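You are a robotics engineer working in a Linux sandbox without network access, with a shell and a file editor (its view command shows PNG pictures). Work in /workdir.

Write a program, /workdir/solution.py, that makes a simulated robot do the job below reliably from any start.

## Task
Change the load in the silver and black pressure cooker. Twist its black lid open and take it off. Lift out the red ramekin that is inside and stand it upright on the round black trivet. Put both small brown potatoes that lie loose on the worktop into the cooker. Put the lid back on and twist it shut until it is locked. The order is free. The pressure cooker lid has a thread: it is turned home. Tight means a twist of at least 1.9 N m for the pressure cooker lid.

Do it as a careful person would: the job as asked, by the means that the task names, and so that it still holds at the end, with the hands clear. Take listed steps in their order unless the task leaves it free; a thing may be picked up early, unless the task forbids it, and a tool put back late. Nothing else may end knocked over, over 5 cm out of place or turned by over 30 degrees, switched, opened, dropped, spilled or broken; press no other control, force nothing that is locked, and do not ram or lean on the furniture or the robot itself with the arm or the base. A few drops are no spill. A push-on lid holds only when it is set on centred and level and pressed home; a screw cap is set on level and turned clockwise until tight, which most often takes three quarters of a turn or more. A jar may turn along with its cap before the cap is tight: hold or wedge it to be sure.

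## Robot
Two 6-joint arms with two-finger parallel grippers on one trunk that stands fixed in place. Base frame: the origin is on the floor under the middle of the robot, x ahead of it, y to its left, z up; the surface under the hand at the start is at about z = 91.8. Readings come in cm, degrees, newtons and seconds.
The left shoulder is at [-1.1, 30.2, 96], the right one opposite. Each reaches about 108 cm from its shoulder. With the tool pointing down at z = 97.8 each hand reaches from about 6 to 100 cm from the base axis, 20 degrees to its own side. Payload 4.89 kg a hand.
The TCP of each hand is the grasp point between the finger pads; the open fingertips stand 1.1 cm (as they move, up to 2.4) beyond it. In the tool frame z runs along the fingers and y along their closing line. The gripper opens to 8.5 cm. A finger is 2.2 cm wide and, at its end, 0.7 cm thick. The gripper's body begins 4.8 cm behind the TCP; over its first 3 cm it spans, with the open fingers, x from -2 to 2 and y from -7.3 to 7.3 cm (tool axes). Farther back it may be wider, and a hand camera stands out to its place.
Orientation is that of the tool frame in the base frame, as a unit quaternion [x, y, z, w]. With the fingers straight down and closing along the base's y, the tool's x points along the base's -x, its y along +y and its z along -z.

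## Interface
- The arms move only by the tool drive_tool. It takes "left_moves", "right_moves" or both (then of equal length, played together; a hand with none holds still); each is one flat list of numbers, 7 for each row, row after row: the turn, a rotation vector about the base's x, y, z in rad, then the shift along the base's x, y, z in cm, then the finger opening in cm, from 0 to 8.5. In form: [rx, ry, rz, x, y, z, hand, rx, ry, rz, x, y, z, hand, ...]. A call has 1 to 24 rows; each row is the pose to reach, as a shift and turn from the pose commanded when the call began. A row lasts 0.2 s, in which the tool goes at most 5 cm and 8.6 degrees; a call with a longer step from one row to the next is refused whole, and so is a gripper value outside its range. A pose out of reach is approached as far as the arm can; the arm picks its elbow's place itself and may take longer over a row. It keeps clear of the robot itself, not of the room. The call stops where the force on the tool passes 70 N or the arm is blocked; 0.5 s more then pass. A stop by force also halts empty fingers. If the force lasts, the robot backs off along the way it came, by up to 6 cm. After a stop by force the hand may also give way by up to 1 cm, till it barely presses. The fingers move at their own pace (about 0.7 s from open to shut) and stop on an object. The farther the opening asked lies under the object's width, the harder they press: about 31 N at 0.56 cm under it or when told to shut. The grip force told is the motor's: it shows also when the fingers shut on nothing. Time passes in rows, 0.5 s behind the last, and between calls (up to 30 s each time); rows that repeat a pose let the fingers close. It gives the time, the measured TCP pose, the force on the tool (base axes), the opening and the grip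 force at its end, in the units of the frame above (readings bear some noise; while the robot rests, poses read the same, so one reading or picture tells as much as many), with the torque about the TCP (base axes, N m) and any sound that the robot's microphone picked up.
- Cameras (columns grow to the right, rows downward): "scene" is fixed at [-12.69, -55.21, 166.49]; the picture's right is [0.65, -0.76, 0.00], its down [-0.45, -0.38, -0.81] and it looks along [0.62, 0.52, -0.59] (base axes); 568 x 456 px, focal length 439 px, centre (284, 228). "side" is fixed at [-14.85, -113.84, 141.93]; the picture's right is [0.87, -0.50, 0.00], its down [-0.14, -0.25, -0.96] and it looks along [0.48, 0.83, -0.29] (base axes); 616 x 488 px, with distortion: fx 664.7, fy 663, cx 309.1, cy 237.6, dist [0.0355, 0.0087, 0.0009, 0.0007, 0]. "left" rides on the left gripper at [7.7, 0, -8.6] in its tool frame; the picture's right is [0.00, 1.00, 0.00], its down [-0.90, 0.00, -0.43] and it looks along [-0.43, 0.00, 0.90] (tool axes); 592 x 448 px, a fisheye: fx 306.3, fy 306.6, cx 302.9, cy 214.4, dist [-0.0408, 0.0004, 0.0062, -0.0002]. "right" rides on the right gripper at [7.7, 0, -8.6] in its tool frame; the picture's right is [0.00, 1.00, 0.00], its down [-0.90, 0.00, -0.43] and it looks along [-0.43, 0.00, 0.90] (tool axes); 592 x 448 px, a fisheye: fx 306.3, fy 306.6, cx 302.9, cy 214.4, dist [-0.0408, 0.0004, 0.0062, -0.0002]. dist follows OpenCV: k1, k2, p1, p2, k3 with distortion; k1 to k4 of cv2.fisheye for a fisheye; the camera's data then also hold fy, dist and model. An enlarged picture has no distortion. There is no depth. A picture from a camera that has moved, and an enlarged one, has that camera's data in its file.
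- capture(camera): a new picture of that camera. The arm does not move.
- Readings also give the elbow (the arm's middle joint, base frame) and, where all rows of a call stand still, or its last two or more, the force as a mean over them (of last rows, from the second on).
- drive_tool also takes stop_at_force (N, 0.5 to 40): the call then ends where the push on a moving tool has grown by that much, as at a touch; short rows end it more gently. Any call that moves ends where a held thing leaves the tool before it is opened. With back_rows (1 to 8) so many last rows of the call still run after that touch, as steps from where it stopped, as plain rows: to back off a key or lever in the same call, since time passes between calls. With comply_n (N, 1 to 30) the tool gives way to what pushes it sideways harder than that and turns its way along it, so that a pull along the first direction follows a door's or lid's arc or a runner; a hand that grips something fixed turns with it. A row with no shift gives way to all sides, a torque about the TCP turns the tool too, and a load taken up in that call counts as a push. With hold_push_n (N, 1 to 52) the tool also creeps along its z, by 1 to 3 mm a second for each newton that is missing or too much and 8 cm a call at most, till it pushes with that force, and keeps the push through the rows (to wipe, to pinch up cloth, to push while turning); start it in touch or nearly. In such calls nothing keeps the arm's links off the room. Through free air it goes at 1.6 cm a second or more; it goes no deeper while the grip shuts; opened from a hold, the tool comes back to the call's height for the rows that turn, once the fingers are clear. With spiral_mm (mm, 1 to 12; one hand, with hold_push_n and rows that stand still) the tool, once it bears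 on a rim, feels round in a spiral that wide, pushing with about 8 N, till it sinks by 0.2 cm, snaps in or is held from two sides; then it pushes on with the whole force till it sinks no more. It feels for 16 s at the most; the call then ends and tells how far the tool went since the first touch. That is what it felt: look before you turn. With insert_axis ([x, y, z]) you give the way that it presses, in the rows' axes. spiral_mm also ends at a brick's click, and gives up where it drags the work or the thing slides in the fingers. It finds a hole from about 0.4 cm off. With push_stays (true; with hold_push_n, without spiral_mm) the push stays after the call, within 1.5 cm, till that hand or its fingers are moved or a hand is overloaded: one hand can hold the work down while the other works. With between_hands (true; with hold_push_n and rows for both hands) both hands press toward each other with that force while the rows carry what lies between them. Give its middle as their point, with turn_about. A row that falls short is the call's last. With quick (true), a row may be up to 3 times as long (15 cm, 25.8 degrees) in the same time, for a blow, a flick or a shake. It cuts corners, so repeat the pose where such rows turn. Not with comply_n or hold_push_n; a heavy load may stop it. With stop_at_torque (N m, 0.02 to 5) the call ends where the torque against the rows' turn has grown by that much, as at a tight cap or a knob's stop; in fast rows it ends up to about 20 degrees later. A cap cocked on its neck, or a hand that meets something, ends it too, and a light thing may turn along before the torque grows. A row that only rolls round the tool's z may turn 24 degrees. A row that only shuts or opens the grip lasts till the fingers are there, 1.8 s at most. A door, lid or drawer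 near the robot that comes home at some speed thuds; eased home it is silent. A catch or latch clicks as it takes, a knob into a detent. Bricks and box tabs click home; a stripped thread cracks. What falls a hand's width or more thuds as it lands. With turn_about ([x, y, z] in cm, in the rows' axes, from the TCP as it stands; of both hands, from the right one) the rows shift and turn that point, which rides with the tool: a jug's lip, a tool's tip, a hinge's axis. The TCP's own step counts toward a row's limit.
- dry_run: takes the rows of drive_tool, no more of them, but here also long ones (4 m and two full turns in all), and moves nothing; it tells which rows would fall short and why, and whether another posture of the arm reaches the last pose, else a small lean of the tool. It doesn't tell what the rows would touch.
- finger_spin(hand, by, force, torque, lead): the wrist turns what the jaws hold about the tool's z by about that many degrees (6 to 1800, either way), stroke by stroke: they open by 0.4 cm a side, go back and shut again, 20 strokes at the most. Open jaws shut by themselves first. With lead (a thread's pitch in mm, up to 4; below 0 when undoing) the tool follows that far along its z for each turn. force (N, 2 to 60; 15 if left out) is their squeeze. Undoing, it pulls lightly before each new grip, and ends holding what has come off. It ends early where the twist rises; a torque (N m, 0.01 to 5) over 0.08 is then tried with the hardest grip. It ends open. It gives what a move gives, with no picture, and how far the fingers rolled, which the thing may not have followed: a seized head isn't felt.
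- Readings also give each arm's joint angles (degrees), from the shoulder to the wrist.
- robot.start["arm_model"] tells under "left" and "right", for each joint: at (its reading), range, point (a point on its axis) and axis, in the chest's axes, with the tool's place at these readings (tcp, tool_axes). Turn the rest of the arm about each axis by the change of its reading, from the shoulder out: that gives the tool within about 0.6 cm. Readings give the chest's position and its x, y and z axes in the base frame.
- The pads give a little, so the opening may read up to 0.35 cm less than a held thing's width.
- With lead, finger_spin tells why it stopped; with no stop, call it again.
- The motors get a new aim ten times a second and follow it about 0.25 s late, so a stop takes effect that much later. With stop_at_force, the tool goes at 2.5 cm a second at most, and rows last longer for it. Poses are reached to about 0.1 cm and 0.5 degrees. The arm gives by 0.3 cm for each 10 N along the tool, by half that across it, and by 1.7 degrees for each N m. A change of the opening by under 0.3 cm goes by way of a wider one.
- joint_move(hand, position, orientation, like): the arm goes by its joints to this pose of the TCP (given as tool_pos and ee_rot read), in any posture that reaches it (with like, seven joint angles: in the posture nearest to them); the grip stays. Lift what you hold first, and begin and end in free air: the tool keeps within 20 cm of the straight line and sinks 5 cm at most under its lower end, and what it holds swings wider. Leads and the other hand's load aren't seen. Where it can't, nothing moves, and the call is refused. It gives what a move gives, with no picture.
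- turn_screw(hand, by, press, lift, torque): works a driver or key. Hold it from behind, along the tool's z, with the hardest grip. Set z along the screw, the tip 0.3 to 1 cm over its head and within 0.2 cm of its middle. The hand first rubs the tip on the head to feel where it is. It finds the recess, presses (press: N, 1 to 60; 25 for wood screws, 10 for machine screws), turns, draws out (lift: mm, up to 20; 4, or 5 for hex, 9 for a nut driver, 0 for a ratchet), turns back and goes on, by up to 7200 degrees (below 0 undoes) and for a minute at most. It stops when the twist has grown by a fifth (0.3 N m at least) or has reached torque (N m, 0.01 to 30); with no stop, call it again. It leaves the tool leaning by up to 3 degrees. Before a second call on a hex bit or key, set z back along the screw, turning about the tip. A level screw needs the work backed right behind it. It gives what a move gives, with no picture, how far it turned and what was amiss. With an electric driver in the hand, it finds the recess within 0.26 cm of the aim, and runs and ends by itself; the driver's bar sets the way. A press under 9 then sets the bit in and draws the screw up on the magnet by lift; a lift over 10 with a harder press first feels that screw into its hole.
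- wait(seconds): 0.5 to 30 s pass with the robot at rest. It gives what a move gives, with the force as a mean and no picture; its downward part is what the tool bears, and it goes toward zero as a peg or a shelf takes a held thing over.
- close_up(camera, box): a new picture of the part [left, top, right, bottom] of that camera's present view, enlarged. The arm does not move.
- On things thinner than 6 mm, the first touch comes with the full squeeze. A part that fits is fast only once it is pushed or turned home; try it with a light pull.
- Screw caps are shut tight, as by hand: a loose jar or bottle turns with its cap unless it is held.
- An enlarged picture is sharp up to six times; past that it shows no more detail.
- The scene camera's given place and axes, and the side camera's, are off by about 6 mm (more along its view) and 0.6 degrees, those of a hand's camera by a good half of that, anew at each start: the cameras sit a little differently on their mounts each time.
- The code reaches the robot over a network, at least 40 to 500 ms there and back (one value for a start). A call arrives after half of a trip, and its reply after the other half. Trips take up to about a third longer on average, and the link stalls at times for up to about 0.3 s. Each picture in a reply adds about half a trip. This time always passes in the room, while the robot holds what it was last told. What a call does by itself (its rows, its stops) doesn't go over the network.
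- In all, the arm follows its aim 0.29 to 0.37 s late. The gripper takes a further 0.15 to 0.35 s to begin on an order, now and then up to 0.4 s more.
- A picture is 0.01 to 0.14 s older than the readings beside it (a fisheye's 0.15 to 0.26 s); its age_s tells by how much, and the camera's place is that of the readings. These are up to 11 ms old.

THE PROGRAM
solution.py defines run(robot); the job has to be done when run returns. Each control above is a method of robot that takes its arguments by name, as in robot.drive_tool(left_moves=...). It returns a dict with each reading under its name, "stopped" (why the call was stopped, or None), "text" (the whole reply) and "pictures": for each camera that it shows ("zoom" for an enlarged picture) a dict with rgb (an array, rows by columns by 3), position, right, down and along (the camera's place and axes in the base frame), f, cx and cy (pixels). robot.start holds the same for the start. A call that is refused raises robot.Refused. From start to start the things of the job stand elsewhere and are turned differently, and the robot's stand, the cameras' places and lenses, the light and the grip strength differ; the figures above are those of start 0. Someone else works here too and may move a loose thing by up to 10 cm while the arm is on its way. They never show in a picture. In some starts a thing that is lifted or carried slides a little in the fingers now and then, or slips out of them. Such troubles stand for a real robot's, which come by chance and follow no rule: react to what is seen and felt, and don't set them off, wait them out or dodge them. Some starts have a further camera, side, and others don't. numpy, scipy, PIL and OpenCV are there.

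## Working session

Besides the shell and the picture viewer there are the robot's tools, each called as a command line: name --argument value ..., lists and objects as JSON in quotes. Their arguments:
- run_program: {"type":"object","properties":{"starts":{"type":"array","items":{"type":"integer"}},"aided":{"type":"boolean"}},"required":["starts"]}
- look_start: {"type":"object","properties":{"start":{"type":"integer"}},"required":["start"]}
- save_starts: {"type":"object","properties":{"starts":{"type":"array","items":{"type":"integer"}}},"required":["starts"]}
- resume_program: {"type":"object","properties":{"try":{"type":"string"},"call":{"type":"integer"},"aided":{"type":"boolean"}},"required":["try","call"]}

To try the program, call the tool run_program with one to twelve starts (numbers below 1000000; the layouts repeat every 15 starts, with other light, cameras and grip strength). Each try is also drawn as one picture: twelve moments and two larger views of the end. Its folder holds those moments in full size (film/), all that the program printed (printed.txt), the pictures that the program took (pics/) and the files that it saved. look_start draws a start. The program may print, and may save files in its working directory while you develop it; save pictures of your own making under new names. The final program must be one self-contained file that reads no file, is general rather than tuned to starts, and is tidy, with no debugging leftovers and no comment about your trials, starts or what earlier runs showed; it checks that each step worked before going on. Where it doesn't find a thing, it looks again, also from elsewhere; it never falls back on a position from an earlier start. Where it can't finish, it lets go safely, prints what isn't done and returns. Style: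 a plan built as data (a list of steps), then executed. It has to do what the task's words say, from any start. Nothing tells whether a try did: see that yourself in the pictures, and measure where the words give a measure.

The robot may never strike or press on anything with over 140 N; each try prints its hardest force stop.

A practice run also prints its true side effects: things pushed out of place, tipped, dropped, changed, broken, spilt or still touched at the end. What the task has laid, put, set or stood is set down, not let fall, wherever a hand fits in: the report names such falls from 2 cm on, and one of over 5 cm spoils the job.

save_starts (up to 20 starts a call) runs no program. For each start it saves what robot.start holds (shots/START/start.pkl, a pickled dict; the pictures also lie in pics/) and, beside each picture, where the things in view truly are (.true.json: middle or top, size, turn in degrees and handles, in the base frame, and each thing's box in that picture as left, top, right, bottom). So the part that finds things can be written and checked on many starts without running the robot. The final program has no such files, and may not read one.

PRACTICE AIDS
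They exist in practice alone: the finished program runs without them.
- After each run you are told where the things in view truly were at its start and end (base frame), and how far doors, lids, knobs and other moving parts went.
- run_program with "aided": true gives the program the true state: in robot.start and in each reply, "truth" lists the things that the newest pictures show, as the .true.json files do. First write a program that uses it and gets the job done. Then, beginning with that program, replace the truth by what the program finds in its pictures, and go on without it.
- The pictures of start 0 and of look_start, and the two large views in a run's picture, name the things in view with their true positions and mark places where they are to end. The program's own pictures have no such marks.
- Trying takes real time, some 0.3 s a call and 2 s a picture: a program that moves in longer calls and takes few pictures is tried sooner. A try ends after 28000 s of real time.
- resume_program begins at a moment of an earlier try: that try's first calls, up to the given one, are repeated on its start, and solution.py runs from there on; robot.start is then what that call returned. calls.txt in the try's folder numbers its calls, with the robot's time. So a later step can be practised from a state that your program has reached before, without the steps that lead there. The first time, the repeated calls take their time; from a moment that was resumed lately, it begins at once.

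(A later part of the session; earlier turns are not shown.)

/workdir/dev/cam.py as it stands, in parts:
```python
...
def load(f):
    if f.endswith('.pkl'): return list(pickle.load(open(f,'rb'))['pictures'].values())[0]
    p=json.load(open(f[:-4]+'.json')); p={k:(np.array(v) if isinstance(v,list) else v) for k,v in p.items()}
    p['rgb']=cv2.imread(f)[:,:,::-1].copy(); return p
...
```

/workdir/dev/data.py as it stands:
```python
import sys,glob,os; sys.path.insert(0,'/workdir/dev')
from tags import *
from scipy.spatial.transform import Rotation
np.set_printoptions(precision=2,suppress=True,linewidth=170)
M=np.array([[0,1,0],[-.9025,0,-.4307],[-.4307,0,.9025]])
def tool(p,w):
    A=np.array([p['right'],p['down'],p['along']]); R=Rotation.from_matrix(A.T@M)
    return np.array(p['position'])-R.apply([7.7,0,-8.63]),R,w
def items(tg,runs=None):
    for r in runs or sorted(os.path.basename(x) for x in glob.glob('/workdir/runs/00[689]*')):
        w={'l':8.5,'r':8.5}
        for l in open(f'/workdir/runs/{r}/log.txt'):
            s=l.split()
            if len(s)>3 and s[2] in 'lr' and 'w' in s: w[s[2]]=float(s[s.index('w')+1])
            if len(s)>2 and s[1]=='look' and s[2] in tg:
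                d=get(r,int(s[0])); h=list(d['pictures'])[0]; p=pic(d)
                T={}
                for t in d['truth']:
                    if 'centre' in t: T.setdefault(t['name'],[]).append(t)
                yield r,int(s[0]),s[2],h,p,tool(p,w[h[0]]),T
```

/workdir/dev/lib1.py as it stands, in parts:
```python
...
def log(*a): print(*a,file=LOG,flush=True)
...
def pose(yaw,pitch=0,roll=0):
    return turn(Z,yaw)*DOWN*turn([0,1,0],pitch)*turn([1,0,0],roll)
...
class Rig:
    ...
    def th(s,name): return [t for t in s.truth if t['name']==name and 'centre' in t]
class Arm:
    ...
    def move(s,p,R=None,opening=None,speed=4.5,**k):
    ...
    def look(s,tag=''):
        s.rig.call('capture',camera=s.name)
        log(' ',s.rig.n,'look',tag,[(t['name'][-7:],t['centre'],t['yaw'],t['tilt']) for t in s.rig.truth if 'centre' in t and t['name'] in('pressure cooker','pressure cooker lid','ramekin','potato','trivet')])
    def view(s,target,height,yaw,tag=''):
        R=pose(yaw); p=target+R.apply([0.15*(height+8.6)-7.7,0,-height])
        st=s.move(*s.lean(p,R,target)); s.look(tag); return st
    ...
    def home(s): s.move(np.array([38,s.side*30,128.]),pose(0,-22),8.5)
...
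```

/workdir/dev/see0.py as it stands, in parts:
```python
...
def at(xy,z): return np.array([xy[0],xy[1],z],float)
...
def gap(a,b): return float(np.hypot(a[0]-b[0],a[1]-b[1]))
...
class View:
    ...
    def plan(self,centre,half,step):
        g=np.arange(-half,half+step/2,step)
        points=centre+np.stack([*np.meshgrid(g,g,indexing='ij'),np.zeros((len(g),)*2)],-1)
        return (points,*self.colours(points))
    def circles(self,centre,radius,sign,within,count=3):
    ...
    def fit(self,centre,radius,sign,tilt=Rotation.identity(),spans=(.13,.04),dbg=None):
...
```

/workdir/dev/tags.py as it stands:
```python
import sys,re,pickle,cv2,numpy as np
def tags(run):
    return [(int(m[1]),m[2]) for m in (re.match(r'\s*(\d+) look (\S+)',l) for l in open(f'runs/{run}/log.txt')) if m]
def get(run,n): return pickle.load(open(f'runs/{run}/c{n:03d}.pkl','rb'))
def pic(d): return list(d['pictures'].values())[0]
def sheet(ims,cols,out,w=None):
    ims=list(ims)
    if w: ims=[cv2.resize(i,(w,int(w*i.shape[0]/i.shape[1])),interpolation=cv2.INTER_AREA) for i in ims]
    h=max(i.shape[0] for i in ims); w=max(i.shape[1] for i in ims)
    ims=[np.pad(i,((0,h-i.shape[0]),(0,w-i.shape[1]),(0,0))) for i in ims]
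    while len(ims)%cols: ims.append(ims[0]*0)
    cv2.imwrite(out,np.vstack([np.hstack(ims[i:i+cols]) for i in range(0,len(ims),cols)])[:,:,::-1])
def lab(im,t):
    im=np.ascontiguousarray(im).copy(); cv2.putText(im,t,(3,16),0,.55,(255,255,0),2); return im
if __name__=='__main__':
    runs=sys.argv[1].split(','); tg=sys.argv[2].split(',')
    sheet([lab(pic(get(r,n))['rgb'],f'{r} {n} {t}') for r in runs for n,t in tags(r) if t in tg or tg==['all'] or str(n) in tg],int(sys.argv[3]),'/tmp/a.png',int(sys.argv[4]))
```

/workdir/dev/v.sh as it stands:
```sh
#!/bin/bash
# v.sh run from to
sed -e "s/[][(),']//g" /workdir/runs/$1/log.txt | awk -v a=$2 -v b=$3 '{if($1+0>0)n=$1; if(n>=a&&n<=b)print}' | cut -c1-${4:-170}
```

```bash
cd /workdir && cat >> dev/see0.py <<'E'
Potato=namedtuple('Potato','centre length_yaw score')
def potatoes(view,centre,within,dbg=None):
    step=.2
    points,rgb,seen=view.plan(centre,within+5,step)
    red,green,blue=np.moveaxis(np.log(cv2.GaussianBlur(rgb,(0,0),1)+.01),-1,0)
    warm=red-blue; hue=(green-blue)/np.maximum(warm,.01)
    brown=seen&(warm>.27)&(hue>.25)&(hue<.56)
    r=np.hypot(*np.mgrid[-23:24,-23:24])*step
    core,ring=r<2.0,abs(r-4)<.6
    score=cv2.filter2D(np.float32(brown),-1,core/core.sum())-cv2.filter2D(np.float32(warm>.27),-1,ring/ring.sum())
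    score=ndimage.gaussian_filter(score,2)*(np.linalg.norm(points-centre,axis=-1)<=within)
    found=[]; skin=points[brown]
    for peak in zip(*np.nonzero((score==ndimage.maximum_filter(score,19))&(score>.35))):
        middle=points[peak]
        for _ in range(3):
            blob=skin[np.linalg.norm(skin-middle,axis=1)<3.2]; middle=blob.mean(0)
        axis=np.linalg.eigh(np.cov(blob[:,:2].T))[1][:,1]
        found.append(Potato(middle,np.degrees(np.arctan2(axis[1],axis[0])),score[peak]))
    return found
def bare(view,centre,half,step):
    points,rgb,seen=view.plan(centre,half,step)
    shade=np.log(rgb.mean(-1)+.02)
    tint=np.ptp(np.log(rgb+.02),axis=-1)
    edges=ndimage.gaussian_gradient_magnitude(shade,.4/step)/step
    return points,rgb,seen,shade,tint,edges
E
cat > /tmp/t4.py <<'E'
from data import *
from see0 import *
from collections import defaultdict
O=defaultdict(list); ims=[]
for r,n,tg,h,p,tl,T in items('survey potato potnear potdone overpot'.split()):
    v=View(p,tl)
    if 'pressure cooker' not in T: continue
    c=np.array(T['pressure cooker'][0]['centre'])
    if tg=='potnear' and h=='left': continue
    inp=tg in('potdone','overpot')
    q,w=(at(c,97),7.5) if inp else (at(tl[0]+[15,0,0],94),55) if tg=='survey' else (at(tl[0],94),15)
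    F=potatoes(v,q,w); P=[t for t in T.get('potato',[]) if t['centre'][2]<100 and (gap(t['centre'],c)<9)==inp and gap(t['centre'],q)<w]
    for t in P:
        m=[f for f in F if gap(f.centre,t['centre'])<3]
        if m: O[tg,h].append([*tl[1].inv().apply(m[0].centre-t['centre'])[:2],(m[0].length_yaw-t['yaw']+90)%180-90,m[0].score])
        elif h=='right': print('miss',r,n,tg,t['centre'])
    for f in F:
        if not any(gap(f.centre,t['centre'])<3 for t in P): print('false',r,n,tg,h,f.centre-c,f.score)
    if tg=='survey' and n<5 and r in('008_start5','008_start6','009_start12','008_start9'):
        pts,rgb,seen,shade,tint,edges=bare(v,np.array([65,tl[0][1]*1.4,91.8]),45,.4)
        o=np.clip(rgb*200,0,255).astype(np.uint8); o[tint>.2]=(255,0,255); o[shade<np.log(.45)]=(0,0,255); o[edges>.04]=(0,255,0); o[edges>.08]=(255,0,0); o[~seen]=0
        ims.append(cv2.resize(o[::-1,::-1],None,fx=2,fy=2))
for k,x in O.items():
    x=np.array(x); print(k,len(x),'med',np.median(x,0),'min',x.min(0),'max',x.max(0))
sheet(ims,4,'/tmp/a.png')
E
./py /tmp/t4.py
```

```text
false 006_start0 2 survey left [-27.39  56.18  -6.  ] 0.4226104
false 006_start0 2 survey left [-27.    47.41  -6.  ] 0.62472147
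false 006_start0 2 survey left [-26.84   2.36  -6.  ] 0.61812943
false 006_start0 2 survey left [-26.8    6.53  -6.  ] 0.6334199
false 006_start0 2 survey left [-26.67  16.08  -6.  ] 0.62405527
false 006_start0 2 survey left [-26.61  -4.42  -6.  ] 0.5447275
false 006_start0 2 survey left [-26.48  39.28  -6.  ] 0.52352095
false 006_start0 2 survey left [-26.42  -6.71  -6.  ] 0.56493324
false 006_start0 2 survey left [-26.13  27.41  -6.  ] 0.42903024
false 006_start0 2 survey left [-26.16  33.99  -6.  ] 0.4940191
false 006_start0 4 survey right [-27.21  -5.03  -6.  ] 0.40624222
false 006_start0 4 survey right [-26.8  -15.31  -6.  ] 0.5871444
false 006_start0 4 survey right [-26.9    0.69  -6.  ] 0.5507656
false 006_start0 4 survey right [-26.84   6.27  -6.  ] 0.4221556
false 006_start0 4 survey right [-26.82 -11.35  -6.  ] 0.59939045
false 006_start0 4 survey right [-26.45 -42.39  -6.  ] 0.6198577
false 006_start0 4 survey right [-26.25 -35.09  -6.  ] 0.525463
false 006_start0 4 survey right [-26.07 -30.99  -6.  ] 0.54142356
false 006_start0 4 survey right [-26.18 -25.66  -6.  ] 0.3939062
false 006_start0 75 survey right [-24.72 -13.99  -6.  ] 0.41012907
false 006_start0 75 survey right [-24.38  -2.89  -6.  ] 0.49057373
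false 006_start0 75 survey right [-24.43 -19.43  -6.  ] 0.5973638
false 006_start0 75 survey right [-24.49  -8.08  -6.  ] 0.5468012
false 006_start0 75 survey right [-24.03 -51.34  -6.  ] 0.62799543
false 006_start0 75 survey right [-23.84 -44.21  -6.  ] 0.50511974
false 006_start0 75 survey right [-23.75 -40.02  -6.  ] 0.5237129
false 006_start0 75 survey right [-23.81 -34.33  -6.  ] 0.41216558
false 006_start0 98 survey right [-24.71 -14.05  -6.  ] 0.3920335
false 006_start0 98 survey right [-24.51 -19.19  -6.  ] 0.59823513
false 006_start0 98 survey right [-24.56  -8.22  -6.  ] 0.5630781
false 006_start0 98 survey right [-24.5   -2.99  -6.  ] 0.46470964
false 006_start0 98 survey right [-24.03 -51.36  -6.  ] 0.6357509
false 006_start0 98 survey right [-23.81 -44.11  -6.  ] 0.5187053
false 006_start0 98 survey right [-23.76 -40.17  -6.  ] 0.52754444
false 006_start0 98 survey right [-23.85 -34.01  -6.  ] 0.40143448
false 006_start12 4 survey right [-33.64 -36.08  -6.  ] 0.3515176
false 006_start12 75 survey right [-30.6  -46.44  -6.  ] 0.3639806
false 006_start12 80 potnear right [-28.51 -20.01  -6.  ] 0.39203432
false 006_start12 98 survey right [-30.6  -46.76  -6.  ] 0.35407764
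false 008_start1 2 survey left [-28.9  -15.69  -6.  ] 0.41082132
false 008_start1 2 survey left [38.77  7.04 -6.  ] 0.70967716
false 008_start10 2 survey left [39.64  7.12 -6.  ] 0.641428
false 008_start10 4 survey right [-30.68 -42.41  -6.  ] 0.35064206
false 008_start10 101 survey right [-28.15 -51.7   -6.  ] 0.35243514
false 008_start10 106 potnear right [-32.24 -67.49  -6.  ] 0.43968
false 008_start10 106 potnear right [-32.29 -65.43  -6.  ] 0.42433083
false 008_start3 2 survey left [-27.65  59.39  -6.  ] 0.40302777
false 008_start3 2 survey left [-27.25   8.67  -6.  ] 0.62218046
false 008_start3 2 survey left [-27.1   -1.16  -6.  ] 0.47805437
false 008_start3 2 survey left [-27.19  16.33  -6.  ] 0.5979061
false 008_start3 2 survey left [-27.06  20.16  -6.  ] 0.6282226
false 008_start3 2 survey left [-27.07  50.42  -6.  ] 0.6105323
false 008_start3 2 survey left [-26.44  41.01  -6.  ] 0.4941697
false 008_start3 4 survey right [-27.48   9.96  -6.  ] 0.47499472
false 008_start3 4 survey right [-27.32  -1.98  -6.  ] 0.46098697
false 008_start3 4 survey right [-26.99  -7.67  -6.  ] 0.50615704
false 008_start3 4 survey right [-27.14   3.55  -6.  ] 0.4786337
false 008_start3 4 survey right [-26.71 -34.2   -6.  ] 0.4782958
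false 008_start3 4 survey right [-26.38 -40.66  -6.  ] 0.5981337
false 008_start3 4 survey right [-26.44 -28.74  -6.  ] 0.49369952
false 008_start3 4 survey right [-26.49 -22.18  -6.  ] 0.42454952
false 008_start3 78 survey right [-24.87  -0.05  -6.  ] 0.49454224
false 008_start3 78 survey right [-24.98 -11.66  -6.  ] 0.49611577
false 008_start3 78 survey right [-24.81  -6.    -6.  ] 0.57784504
false 008_start3 78 survey right [-24.7  -17.56  -6.  ] 0.57620436
false 008_start3 78 survey right [-24.22 -43.76  -6.  ] 0.5134339
false 008_start3 78 survey right [-23.97 -50.49  -6.  ] 0.58580965
false 008_start3 78 survey right [-23.92 -38.54  -6.  ] 0.4999107
false 008_start3 78 survey right [-23.97 -31.71  -6.  ] 0.40967795
false 008_start3 101 survey right [-24.85   0.38  -6.  ] 0.48761666
false 008_start3 101 survey right [-24.86 -11.56  -6.  ] 0.46336532
false 008_start3 101 survey right [-24.65 -17.42  -6.  ] 0.521127
false 008_start3 101 survey right [-24.66  -5.89  -6.  ] 0.5304494
false 008_start3 101 survey right [-24.09 -43.62  -6.  ] 0.52859646
false 008_start3 101 survey right [-23.9  -31.85  -6.  ] 0.38597125
false 008_start3 101 survey right [-23.84 -50.97  -6.  ] 0.5139229
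false 008_start3 101 survey right [-23.86 -38.78  -6.  ] 0.46602935
false 008_start5 2 survey left [-28.89  10.91  -6.  ] 0.38179234
false 008_start5 2 survey left [-28.45  17.23  -6.  ] 0.39616516
false 008_start5 2 survey left [-27.    48.73  -6.  ] 0.51905984
false 008_start5 2 survey left [-26.79  41.59  -6.  ] 0.3555145
false 008_start5 2 survey left [ -3.41 -19.74  -6.  ] 0.8706714
false 008_start5 4 survey right [-27.84 -56.61  -6.  ] 0.40807372
false 008_start5 4 survey right [-27.27 -48.88  -6.  ] 0.55381477
false 008_start5 4 survey right [-18.13 -66.7   -6.  ] 0.65490997
false 008_start5 4 survey right [-12.5  -66.57  -6.  ] 0.6352124
false 008_start5 4 survey right [ -7.29 -66.61  -6.  ] 0.62784374
false 008_start5 4 survey right [ -3.01 -66.64  -6.  ] 0.63121665
false 008_start5 4 survey right [  2.03 -66.69  -6.  ] 0.63478
false 008_start5 4 survey right [  7.82 -66.82  -6.  ] 0.6698981
false 008_start5 4 survey right [ 13.69 -66.87  -6.  ] 0.58916855
false 008_start5 76 survey right [-27.51 -48.4   -6.  ] 0.4792062
false 008_start5 76 survey right [-26.67   3.61  -6.  ] 0.38190553
false 008_start5 76 survey right [-11.97 -66.51  -6.  ] 0.6291184
false 008_start5 76 survey right [ -6.98 -66.58  -6.  ] 0.63548684
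false 008_start5 76 survey right [ -1.68 -66.63  -6.  ] 0.626535
false 008_start5 76 survey right [  4.17 -66.74  -6.  ] 0.62993824
false 008_start5 76 survey right [  9.56 -66.74  -6.  ] 0.6521668
false 008_start5 99 survey right [-26.64 -50.3   -6.  ] 0.5487856
false 008_start5 99 survey right [-26.72   3.56  -6.  ] 0.36774394
false 008_start5 99 survey right [-17.08 -66.74  -6.  ] 0.54352003
false 008_start5 99 survey right [-11.31 -66.48  -6.  ] 0.65438867
false 008_start5 99 survey right [ -5.09 -66.49  -6.  ] 0.63496757
false 008_start5 99 survey right [  3.91 -66.69  -6.  ] 0.63242084
false 008_start5 99 survey right [ 10.67 -66.66  -6.  ] 0.64224756
false 008_start5 101 potato right [-26.57 -48.05  -6.  ] 0.55911857
false 008_start5 101 potato right [-26.25 -27.71  -6.  ] 0.77564555
false 008_start5 101 potato right [-26.32 -40.66  -6.  ] 0.5270031
false 008_start5 104 potnear right [-32.21 -46.56  -6.  ] 0.36924905
false 008_start5 104 potnear right [-32.45 -42.35  -6.  ] 0.37752202
false 008_start5 104 potnear right [-26.48 -48.11  -6.  ] 0.7866908
false 008_start6 2 survey left [-27.95 -12.5   -6.  ] 0.5881905
false 008_start6 2 survey left [38.93  8.09 -6.  ] 0.50754356
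false 008_start6 4 survey right [-30.13 -38.85  -6.  ] 0.3598673
false 008_start6 4 survey right [-26.47 -48.78  -6.  ] 0.55172485
false 008_start6 75 survey right [-30.17 -38.9   -6.  ] 0.3571476
false 008_start6 75 survey right [-26.55 -48.58  -6.  ] 0.5751111
false 008_start6 88 overpot right [-6.3  4.7 -7.3] 0.40975747
false 008_start6 98 survey right [-27.   -49.58  -9.  ] 0.3537374
false 008_start6 98 survey right [-23.38 -59.53  -9.  ] 0.54457873
false 008_start7 2 survey left [ -4.55 -24.23  -6.  ] 0.7993801
false 008_start7 4 survey right [-33.39 -39.95  -6.  ] 0.3762358
false 008_start8 2 survey left [-28.24 -16.62  -6.  ] 0.59410024
false 008_start8 2 survey left [37.8  7.4 -6. ] 0.5374429
false 008_start8 4 survey right [-30.59 -42.58  -6.  ] 0.36761904
false 008_start8 4 survey right [-27.09 -49.95  -6.  ] 0.4288962
false 008_start9 2 survey left [-27.27  51.71  -6.  ] 0.3738701
false 008_start9 2 survey left [-27.05   5.59  -6.  ] 0.47097275
false 008_start9 2 survey left [-27.11  45.64  -6.  ] 0.5634558
false 008_start9 2 survey left [-27.01  -0.43  -6.  ] 0.43275106
false 008_start9 2 survey left [-26.68  12.8   -6.  ] 0.5427436
false 008_start9 2 survey left [-26.77  37.25  -6.  ] 0.5810451
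false 008_start9 2 survey left [-26.45 -10.63  -6.  ] 0.61223185
false 008_start9 2 survey left [-26.37  17.55  -6.  ] 0.54786134
false 008_start9 2 survey left [-26.23  24.86  -6.  ] 0.4033628
false 008_start9 2 survey left [39.67  7.33 -6.  ] 0.68804574
false 008_start9 4 survey right [-27.3  -19.67  -6.  ] 0.5948482
false 008_start9 4 survey right [-27.26 -11.76  -6.  ] 0.6166845
false 008_start9 4 survey right [-27.19  -1.3   -6.  ] 0.5801117
false 008_start9 4 survey right [-26.8  -45.48  -6.  ] 0.50432336
false 008_start9 4 survey right [-26.55 -33.    -6.  ] 0.4042352
false 008_start9 77 survey right [-27.27 -11.89  -6.  ] 0.6060002
false 008_start9 77 survey right [-27.21 -19.43  -6.  ] 0.58974767
false 008_start9 77 survey right [-27.19  -1.31  -6.  ] 0.573883
false 008_start9 77 survey right [-26.74 -45.76  -6.  ] 0.6136949
false 008_start9 77 survey right [-26.37 -36.62  -6.  ] 0.3994793
false 008_start9 77 survey right [-26.38 -32.79  -6.  ] 0.3918735
false 008_start9 82 potnear right [-33.91 -16.28  -6.  ] 0.4797462
false 008_start9 100 survey right [-27.21 -19.27  -6.  ] 0.59396076
false 008_start9 100 survey right [-27.28 -11.71  -6.  ] 0.6234923
false 008_start9 100 survey right [-27.21  -1.25  -6.  ] 0.5932632
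false 008_start9 100 survey right [-26.64 -46.01  -6.  ] 0.6192661
false 008_start9 100 survey right [-26.41 -32.87  -6.  ] 0.40158463
false 009_start0 3 survey left [-27.33  55.79  -6.  ] 0.40154392
false 009_start0 3 survey left [-27.    47.06  -6.  ] 0.6286681
false 009_start0 3 survey left [-26.88   6.37  -6.  ] 0.6264707
false 009_start0 3 survey left [-26.68  16.22  -6.  ] 0.61835873
false 009_start0 3 survey left [-26.57  39.23  -6.  ] 0.5502756
false 009_start0 3 survey left [-26.41  -6.86  -6.  ] 0.5938252
false 009_start0 3 survey left [-26.23  27.44  -6.  ] 0.4313642
('survey', 'right') 44 med [0.06 0.31 1.91 0.97] min [ -0.3   -0.66 -77.02   0.66] max [ 1.87  1.08 87.41  0.98]
('potato', 'right') 18 med [-0.03  0.27  1.79  0.97] min [ -0.7   -0.28 -19.02   0.95] max [ 0.27  0.86 22.24  0.98]
('potnear', 'right') 18 med [0.04 0.25 1.36 0.98] min [ -0.54  -0.22 -26.05   0.85] max [ 0.46  0.78 30.76  0.99]
('potdone', 'right') 21 med [ 0.06  0.15 15.58  0.95] min [ -0.52  -0.26 -19.12   0.84] max [ 0.35  0.8  26.43  0.98]
('overpot', 'right') 7 med [-0.05  0.08 18.74  0.98] min [ -0.38  -0.2  -12.64   0.97] max [ 0.11  0.6  22.1   0.98]
('survey', 'left') 8 med [  0.58   0.39 -37.38   0.95] min [ -0.36   0.1  -58.48   0.91] max [ 1.31  1.89 30.72  0.98]
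```

View /tmp/a.png

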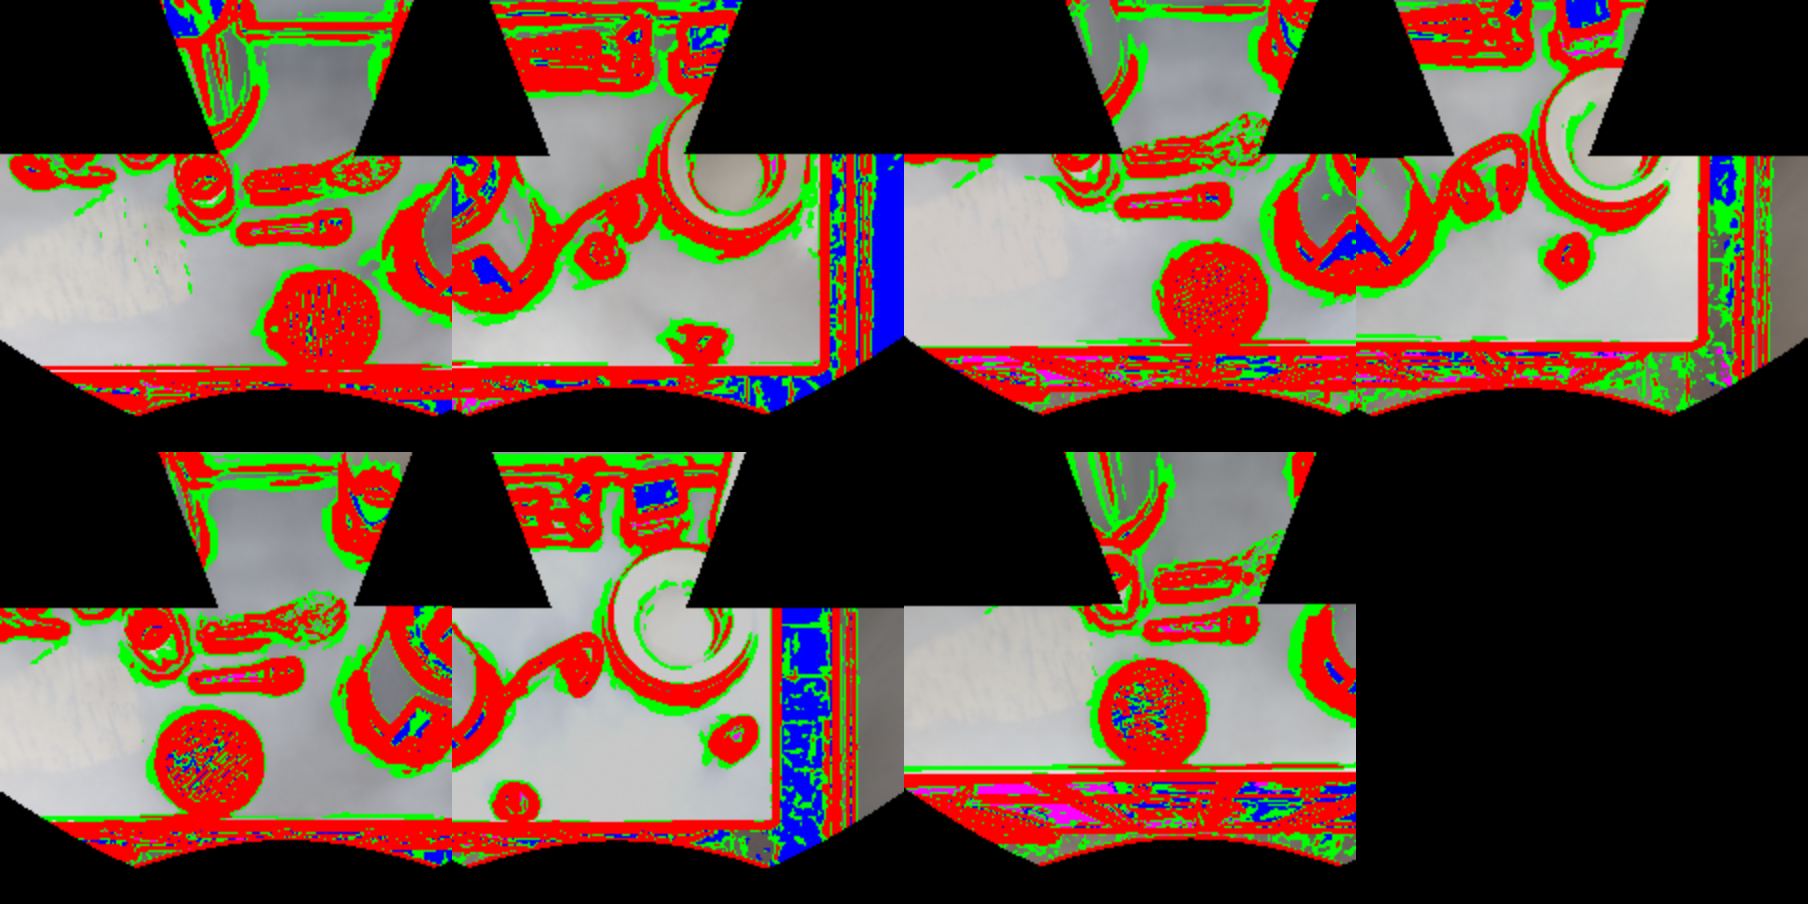

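```bash
cd /workdir && cat > dev/e8.py <<'E'
def run(robot):
    global LOG
    LOG=open('log.txt','w')
    g=Rig(robot); L,a=Arm(g,'left'),Arm(g,'right')
    L.home(); a.home(); a.look('survey')
    P=[np.array(t['centre']) for t in g.th('potato')]
    a.move(np.array([48,0,134.]),pose(0,-15)); a.look('centre'); a.home()
    for p in P:
        for y in (90,0):
            a.view(at(p,94),22,y,'potato')
E
cat dev/lib1.py dev/e8.py > solution.py
```

```text
(no output)
```

run_program --starts '[6,7]' --aided true

```text
start 6: the program ran to its end; ended at 30 s after 14 calls; force stops 0; side effects: none; picture: runs/011_start6/film.png
truly, at the start (base frame, cm): pressure cooker middle [65.0, 0.0, 100.0], turned -90.0 degrees; trivet top [50.8, 24.7, 93.6], turned 116.0 degrees; potato middle [57.6, -39.7, 93.5], turned 163.0 degrees; potato middle [69.8, -20.0, 93.9], turned -107.0 degrees; pressure cooker lid middle [65.0, 0.0, 111.9], turned -90.0 degrees; cooker off key middle [54.0, -2.3, 96.2], slid to -0.0 (shut 0.0, open 0.2); cooker cook key middle [54.0, 2.3, 96.2], slid to -0.0 (shut 0.0, open 0.2); pressure cooker cord middle [70.1, -22.8, 95.1]; trivet middle [50.8, 24.7, 92.7], turned 116.0 degrees
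truly, at the end (base frame, cm): pressure cooker middle [65.0, 0.0, 100.0], turned -90.0 degrees; trivet top [50.8, 24.7, 93.6], turned 116.0 degrees; potato middle [57.6, -39.7, 93.5], turned 163.0 degrees; potato middle [69.8, -20.0, 93.9], turned -107.0 degrees; pressure cooker cord middle [70.1, -22.8, 95.1]; pressure cooker lid middle [65.0, 0.0, 111.9], turned -90.0 degrees; pressure cooker plug middle [72.0, -27.0, 92.9], turned -90.0 degrees; cooker off key middle [54.0, -2.3, 96.2], slid to -0.0 (shut 0.0, open 0.2); cooker cook key middle [54.0, 2.3, 96.2], slid to -0.0 (shut 0.0, open 0.2); dinner plate middle [79.5, -47.0, 93.0], turned -90.0 degrees; trivet middle [50.8, 24.7, 92.7], turned 116.0 degrees; tongs middle [102.5, -17.5, 93.3], turned -87.0 degrees; sponge middle [102.0, -42.0, 93.4]; cheese bowl middle [101.0, 8.0, 95.2], turned -90.0 degrees
truly, parts that move: cooker off key slides from 0 (shut) to 2 (open) mm: -0 at the start, -0 to -0 on the way, -0 at the end; cooker cook key slides from 0 (shut) to 2 (open) mm: -0 at the start, -0 to -0 on the way, -0 at the end; end drawer slides from 0 (shut) to 400 (open) mm: 0 at the start, 0 to 0 on the way, 0 at the end; linen drawer slides from 0 (shut) to 400 (open) mm: 0 at the start, 0 to 0 on the way, 0 at the end

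start 7: the program ran to its end; ended at 30 s after 14 calls; force stops 0; side effects: none; picture: runs/011_start7/film.png
truly, at the start (base frame, cm): pressure cooker middle [70.0, 0.0, 100.0], turned -90.0 degrees; trivet top [53.1, 45.0, 93.6], turned -95.0 degrees; potato middle [78.1, -16.5, 93.9], turned 76.0 degrees; potato middle [65.3, -24.9, 93.9], turned -146.0 degrees; pressure cooker lid middle [70.0, 0.0, 111.9], turned -90.0 degrees; cooker off key middle [59.0, -2.3, 96.2], slid to -0.0 (shut 0.0, open 0.2)
truly, at the end (base frame, cm): pressure cooker middle [70.0, 0.0, 100.0], turned -90.0 degrees; trivet top [53.1, 45.0, 93.6], turned -95.0 degrees; potato middle [78.1, -16.5, 93.9], turned 76.0 degrees; potato middle [65.3, -24.9, 93.9], turned -146.0 degrees; pressure cooker cord middle [74.1, -23.8, 94.8]; pressure cooker plug middle [77.0, -27.0, 92.9], turned -90.0 degrees; pressure cooker lid middle [70.0, 0.0, 111.9], turned -90.0 degrees; cooker off key middle [59.0, -2.3, 96.2], slid to -0.0 (shut 0.0, open 0.2); cooker cook key middle [59.0, 2.3, 96.2], slid to -0.0 (shut 0.0, open 0.2); dinner plate middle [84.5, -47.0, 93.0], turned -90.0 degrees; trivet middle [53.1, 45.0, 92.7], turned -95.0 degrees; end drawer middle [67.5, -42.2, 77.0], slid to 0.0 (shut 0.0, open 40.0)
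truly, parts that move: cooker off key slides from 0 (shut) to 2 (open) mm: -0 at the start, -0 to -0 on the way, -0 at the end; cooker cook key slides from 0 (shut) to 2 (open) mm: -0 at the start, -0 to -0 on the way, -0 at the end; kitchen scale tare button slides from 0 (shut) to 2 (open) mm: -0 at the start, -0 to -0 on the way, -0 at the end; linen drawer slides from 0 (shut) to 400 (open) mm: 0 at the start, 0 to 0 on the way, 0 at the end; end drawer slides from 0 (shut) to 400 (open) mm: 0 at the start, 0 to 0 on the way, 0 at the end
```

```bash
cd /workdir && cat > /tmp/t5.py <<'E'
from data import *
from see0 import *
ims=[]
for r,n,tg,h,p,tl,T in items(['potato','centre'],['011_start6','011_start7']):
    v=View(p,tl)
    if tg=='centre':
        k,sc=v.circles(np.array([60,0,109.9]),11.32,1,40); print(sc,[v.fit(x,11.32,1) for x in k][:1]); ims.append(cv2.resize(p['rgb'],(481,364))); continue
    q=min((t['centre'] for t in T['potato']),key=lambda c:gap(c,tl[0]))
    pts,rgb,seen=v.plan(at(q,93),12,.05); o=np.ascontiguousarray(np.clip(rgb*220,0,255).astype(np.uint8)[::-1,::-1])
    for k in(60,100): cv2.circle(o,(240,240),k,(0,255,0),1)
    ims.append(o)
sheet(ims,4,'/tmp/a.png')
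E
./py /tmp/t5.py
```

```text
[0.68 0.43 0.29] [Circle(centre=array([ 65.41,   0.29, 109.62]), support=np.float64(0.6083333333333333))]
[0.61 0.42 0.26] [Circle(centre=array([ 75.41,   0.41, 105.74]), support=np.float64(0.4166666666666667))]
```

View /tmp/a.png

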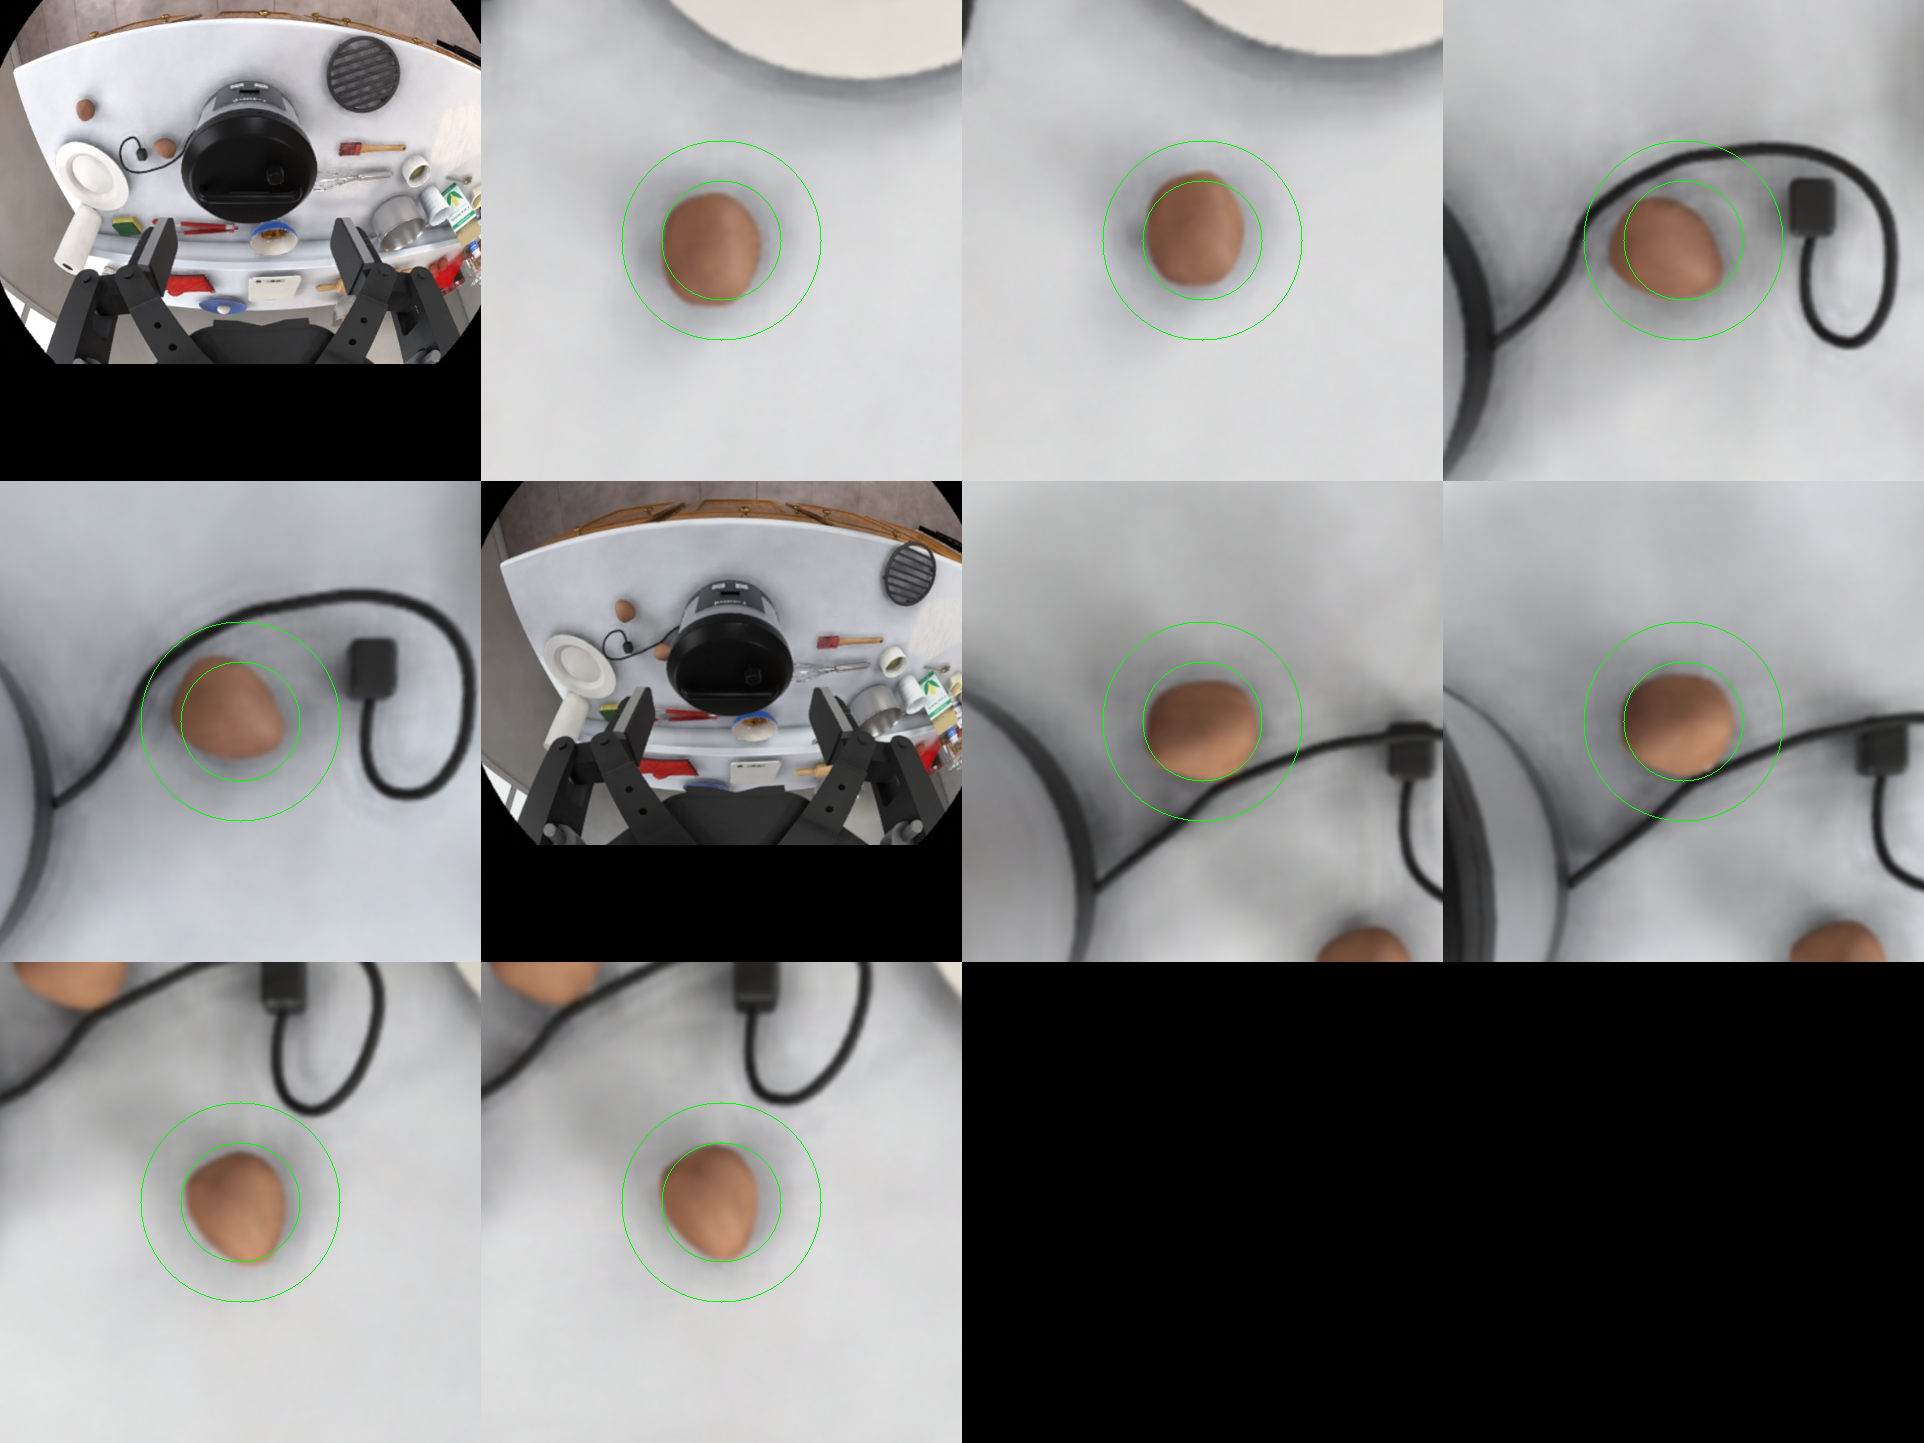

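```bash
cd /workdir && rmdir src; ./py - <<'E'
import pickle
d=pickle.load(open('shots/3/start.pkl','rb')); m=d['arm_model']; print(m.keys(), m['left'].keys() if isinstance(m['left'],dict) else '', str(m['left'])[:330])
E
for r in 1 3 5 9 10; do grep -B2 "look locked" runs/008_start$r/log.txt | head -2 | sed -e "s/[][(),']//g" | cut -c1-150; done; dev/v.sh 008_start5 24 46 125 | grep -v look
```

```text
dict_keys(['left', 'right']) dict_keys(['at', 'range', 'point', 'axis', 'slides', 'tcp', 'tool_axes']) {'at': [30.32, -2.7, 0.0, 73.1, 70.4, 90.0, 30.31], 'range': [[-170.0, 170.0], [-95.0, 112.0], [0.0, 0.0], [2.0, 164.0], [-66.0, 273.0], [-170.0, 170.0], [-175.0, 175.0]], 'point': [[6.0, 42.0, 0.0], [-0.97, 30.09, 0.0], [-0.97, 30.09, 0.0], [3.92, 42.41, 42.45], [35.8, 23.77, 55.6], [29.39, 12.8, 55.6], [38.02, 7.75, 45.6]], 'a
130 254.2 l 62.84 14.49 115.0 -122.2 -0.0 0.5 F -2.2 -1.1 44.7 T -0.16 0.46 2.04 w 2.73 30.9
131 256.0 l 62.85 14.47 115.0 -122.5 -0.1 0.2 F -2.1 0.8 -4.4 T -0.06 0.06 0.48 w 2.73 30.4 stopped in row 4 left hand: the torque grew by the amount 
131 241.6 l 57.45 4.59 114.98 -121.7 -0.2 0.7 F -0.6 -7.5 44.5 T 0.25 0.46 2.34 w 2.97 20.6
132 243.0 l 57.49 4.58 115.02 -121.4 -0.2 0.8 F -5.5 0.3 -2.2 T -0.01 -0.07 0.47 w 2.84 20.4 stopped in row 3 left hand: the torque grew by the amount
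128 208.9 l 60.02 -5.06 115.59 -53.6 -1.1 0.7 F 4.3 -2.6 37.6 T 0.06 0.06 -0.02 w 1.59 36.7
129 216.7 l 59.98 -5.35 115.05 -110.5 -0.4 0.6 F -1.5 -2.9 -2.5 T 0.07 0.04 0.64 w 2.49 36.9 stopped in row 22 left hand: the torque grew by the amoun
129 214.8 l 59.97 4.97 115.18 -54.1 -0.9 0.7 F -1.3 1.6 38.9 T -0.02 0.02 0.02 w 1.56 32.4
130 221.7 l 59.99 4.52 115.04 -114.3 -0.5 0.5 F -4.1 -1.5 -3.2 T 0.09 0.04 0.65 w 2.65 33.0 stopped in row 23 left hand: the torque grew by the amount
131 231.7 l 62.47 14.33 114.98 -121.6 -0.0 0.8 F -4.1 -5.1 45.1 T 0.0 0.36 2.16 w 2.91 19.1
132 232.9 l 62.52 14.32 115.06 -120.8 -0.1 0.7 F -2.3 -2.1 -0.5 T 0.3 0.1 0.41 w 2.7 19.5 stopped in row 3 left hand: the torque grew by the amount as
24 39.8 l 60.1 -4.94 112.04 -120.3 0.0 -0.3 F 1.3 -1.1 -0.2 T -0.03 0.01 -0.01 w 7.5 0.0
26 44.3 l 58.6 -4.75 103.8 -119.6 14.7 -5.4 F 0.1 -0.1 0.3 T -0.02 0.0 0.02 w 7.5 0.2
27 47.0 l 58.9 -4.84 99.41 -119.9 15.2 -6.1 F 0.3 -0.2 -0.3 T 0.03 0.02 -0.01 w 7.5 0.1
29 48.9 l 58.93 -4.83 99.44 -120.0 15.1 -6.6 F 0.5 -0.1 0.1 T 0.01 0.0 0.0 w 5.05 0.0
30 50.3 l 58.48 -4.9 99.78 -120.1 15.0 0.3 F 0.5 0.5 -0.9 T -0.04 -0.01 0.03 w 3.02 0.0
31 52.1 l 58.49 -4.91 99.8 -120.0 15.0 0.5 F -1.0 -0.5 1.6 T -0.06 -0.11 -0.02 w 0.66 37.0
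33 54.1 l 58.46 -4.86 104.77 -120.2 14.9 0.2 F -0.2 -1.1 -1.9 T 0.03 0.06 -0.05 w 0.66 37.0
34 56.3 l 58.44 -4.87 115.41 -120.2 14.9 0.1 F -0.8 -0.3 -0.8 T 0.0 0.03 0.04 w 0.66 36.4
36 59.8 l 42.11 23.73 114.99 -119.8 15.1 0.0 F -0.6 -1.0 -1.2 T 0.07 0.06 -0.03 w 0.58 36.1
38 62.0 l 42.26 23.71 101.64 -119.8 15.1 0.0 F -1.1 0.6 -2.6 T 0.04 0.1 0.0 w 0.52 36.3
40 63.4 l 42.24 23.76 99.91 -119.8 15.1 0.0 F -0.1 -0.5 -2.0 T -0.01 0.02 -0.02 w 0.52 35.7
41 65.3 l 42.34 23.72 99.22 -119.8 15.1 0.0 F 0.0 1.6 -1.2 T 0.0 0.05 0.0 w 0.52 35.9 stopped in row 6 left hand: the force o
43 67.2 l 42.28 23.78 99.21 -119.8 15.1 0.0 F -0.2 0.6 -0.6 T 0.03 -0.03 0.06 w 2.47 0.1
44 68.8 l 42.31 23.83 107.24 -119.8 15.1 0.0 F -0.4 -0.5 -0.7 T 0.02 -0.01 0.0 w 2.47 0.0
45 70.6 l 44.11 18.56 115.82 -120.3 -0.4 -0.1 F 0.6 0.4 0.2 T 0.01 -0.03 0.03 w 8.53 0.1
```

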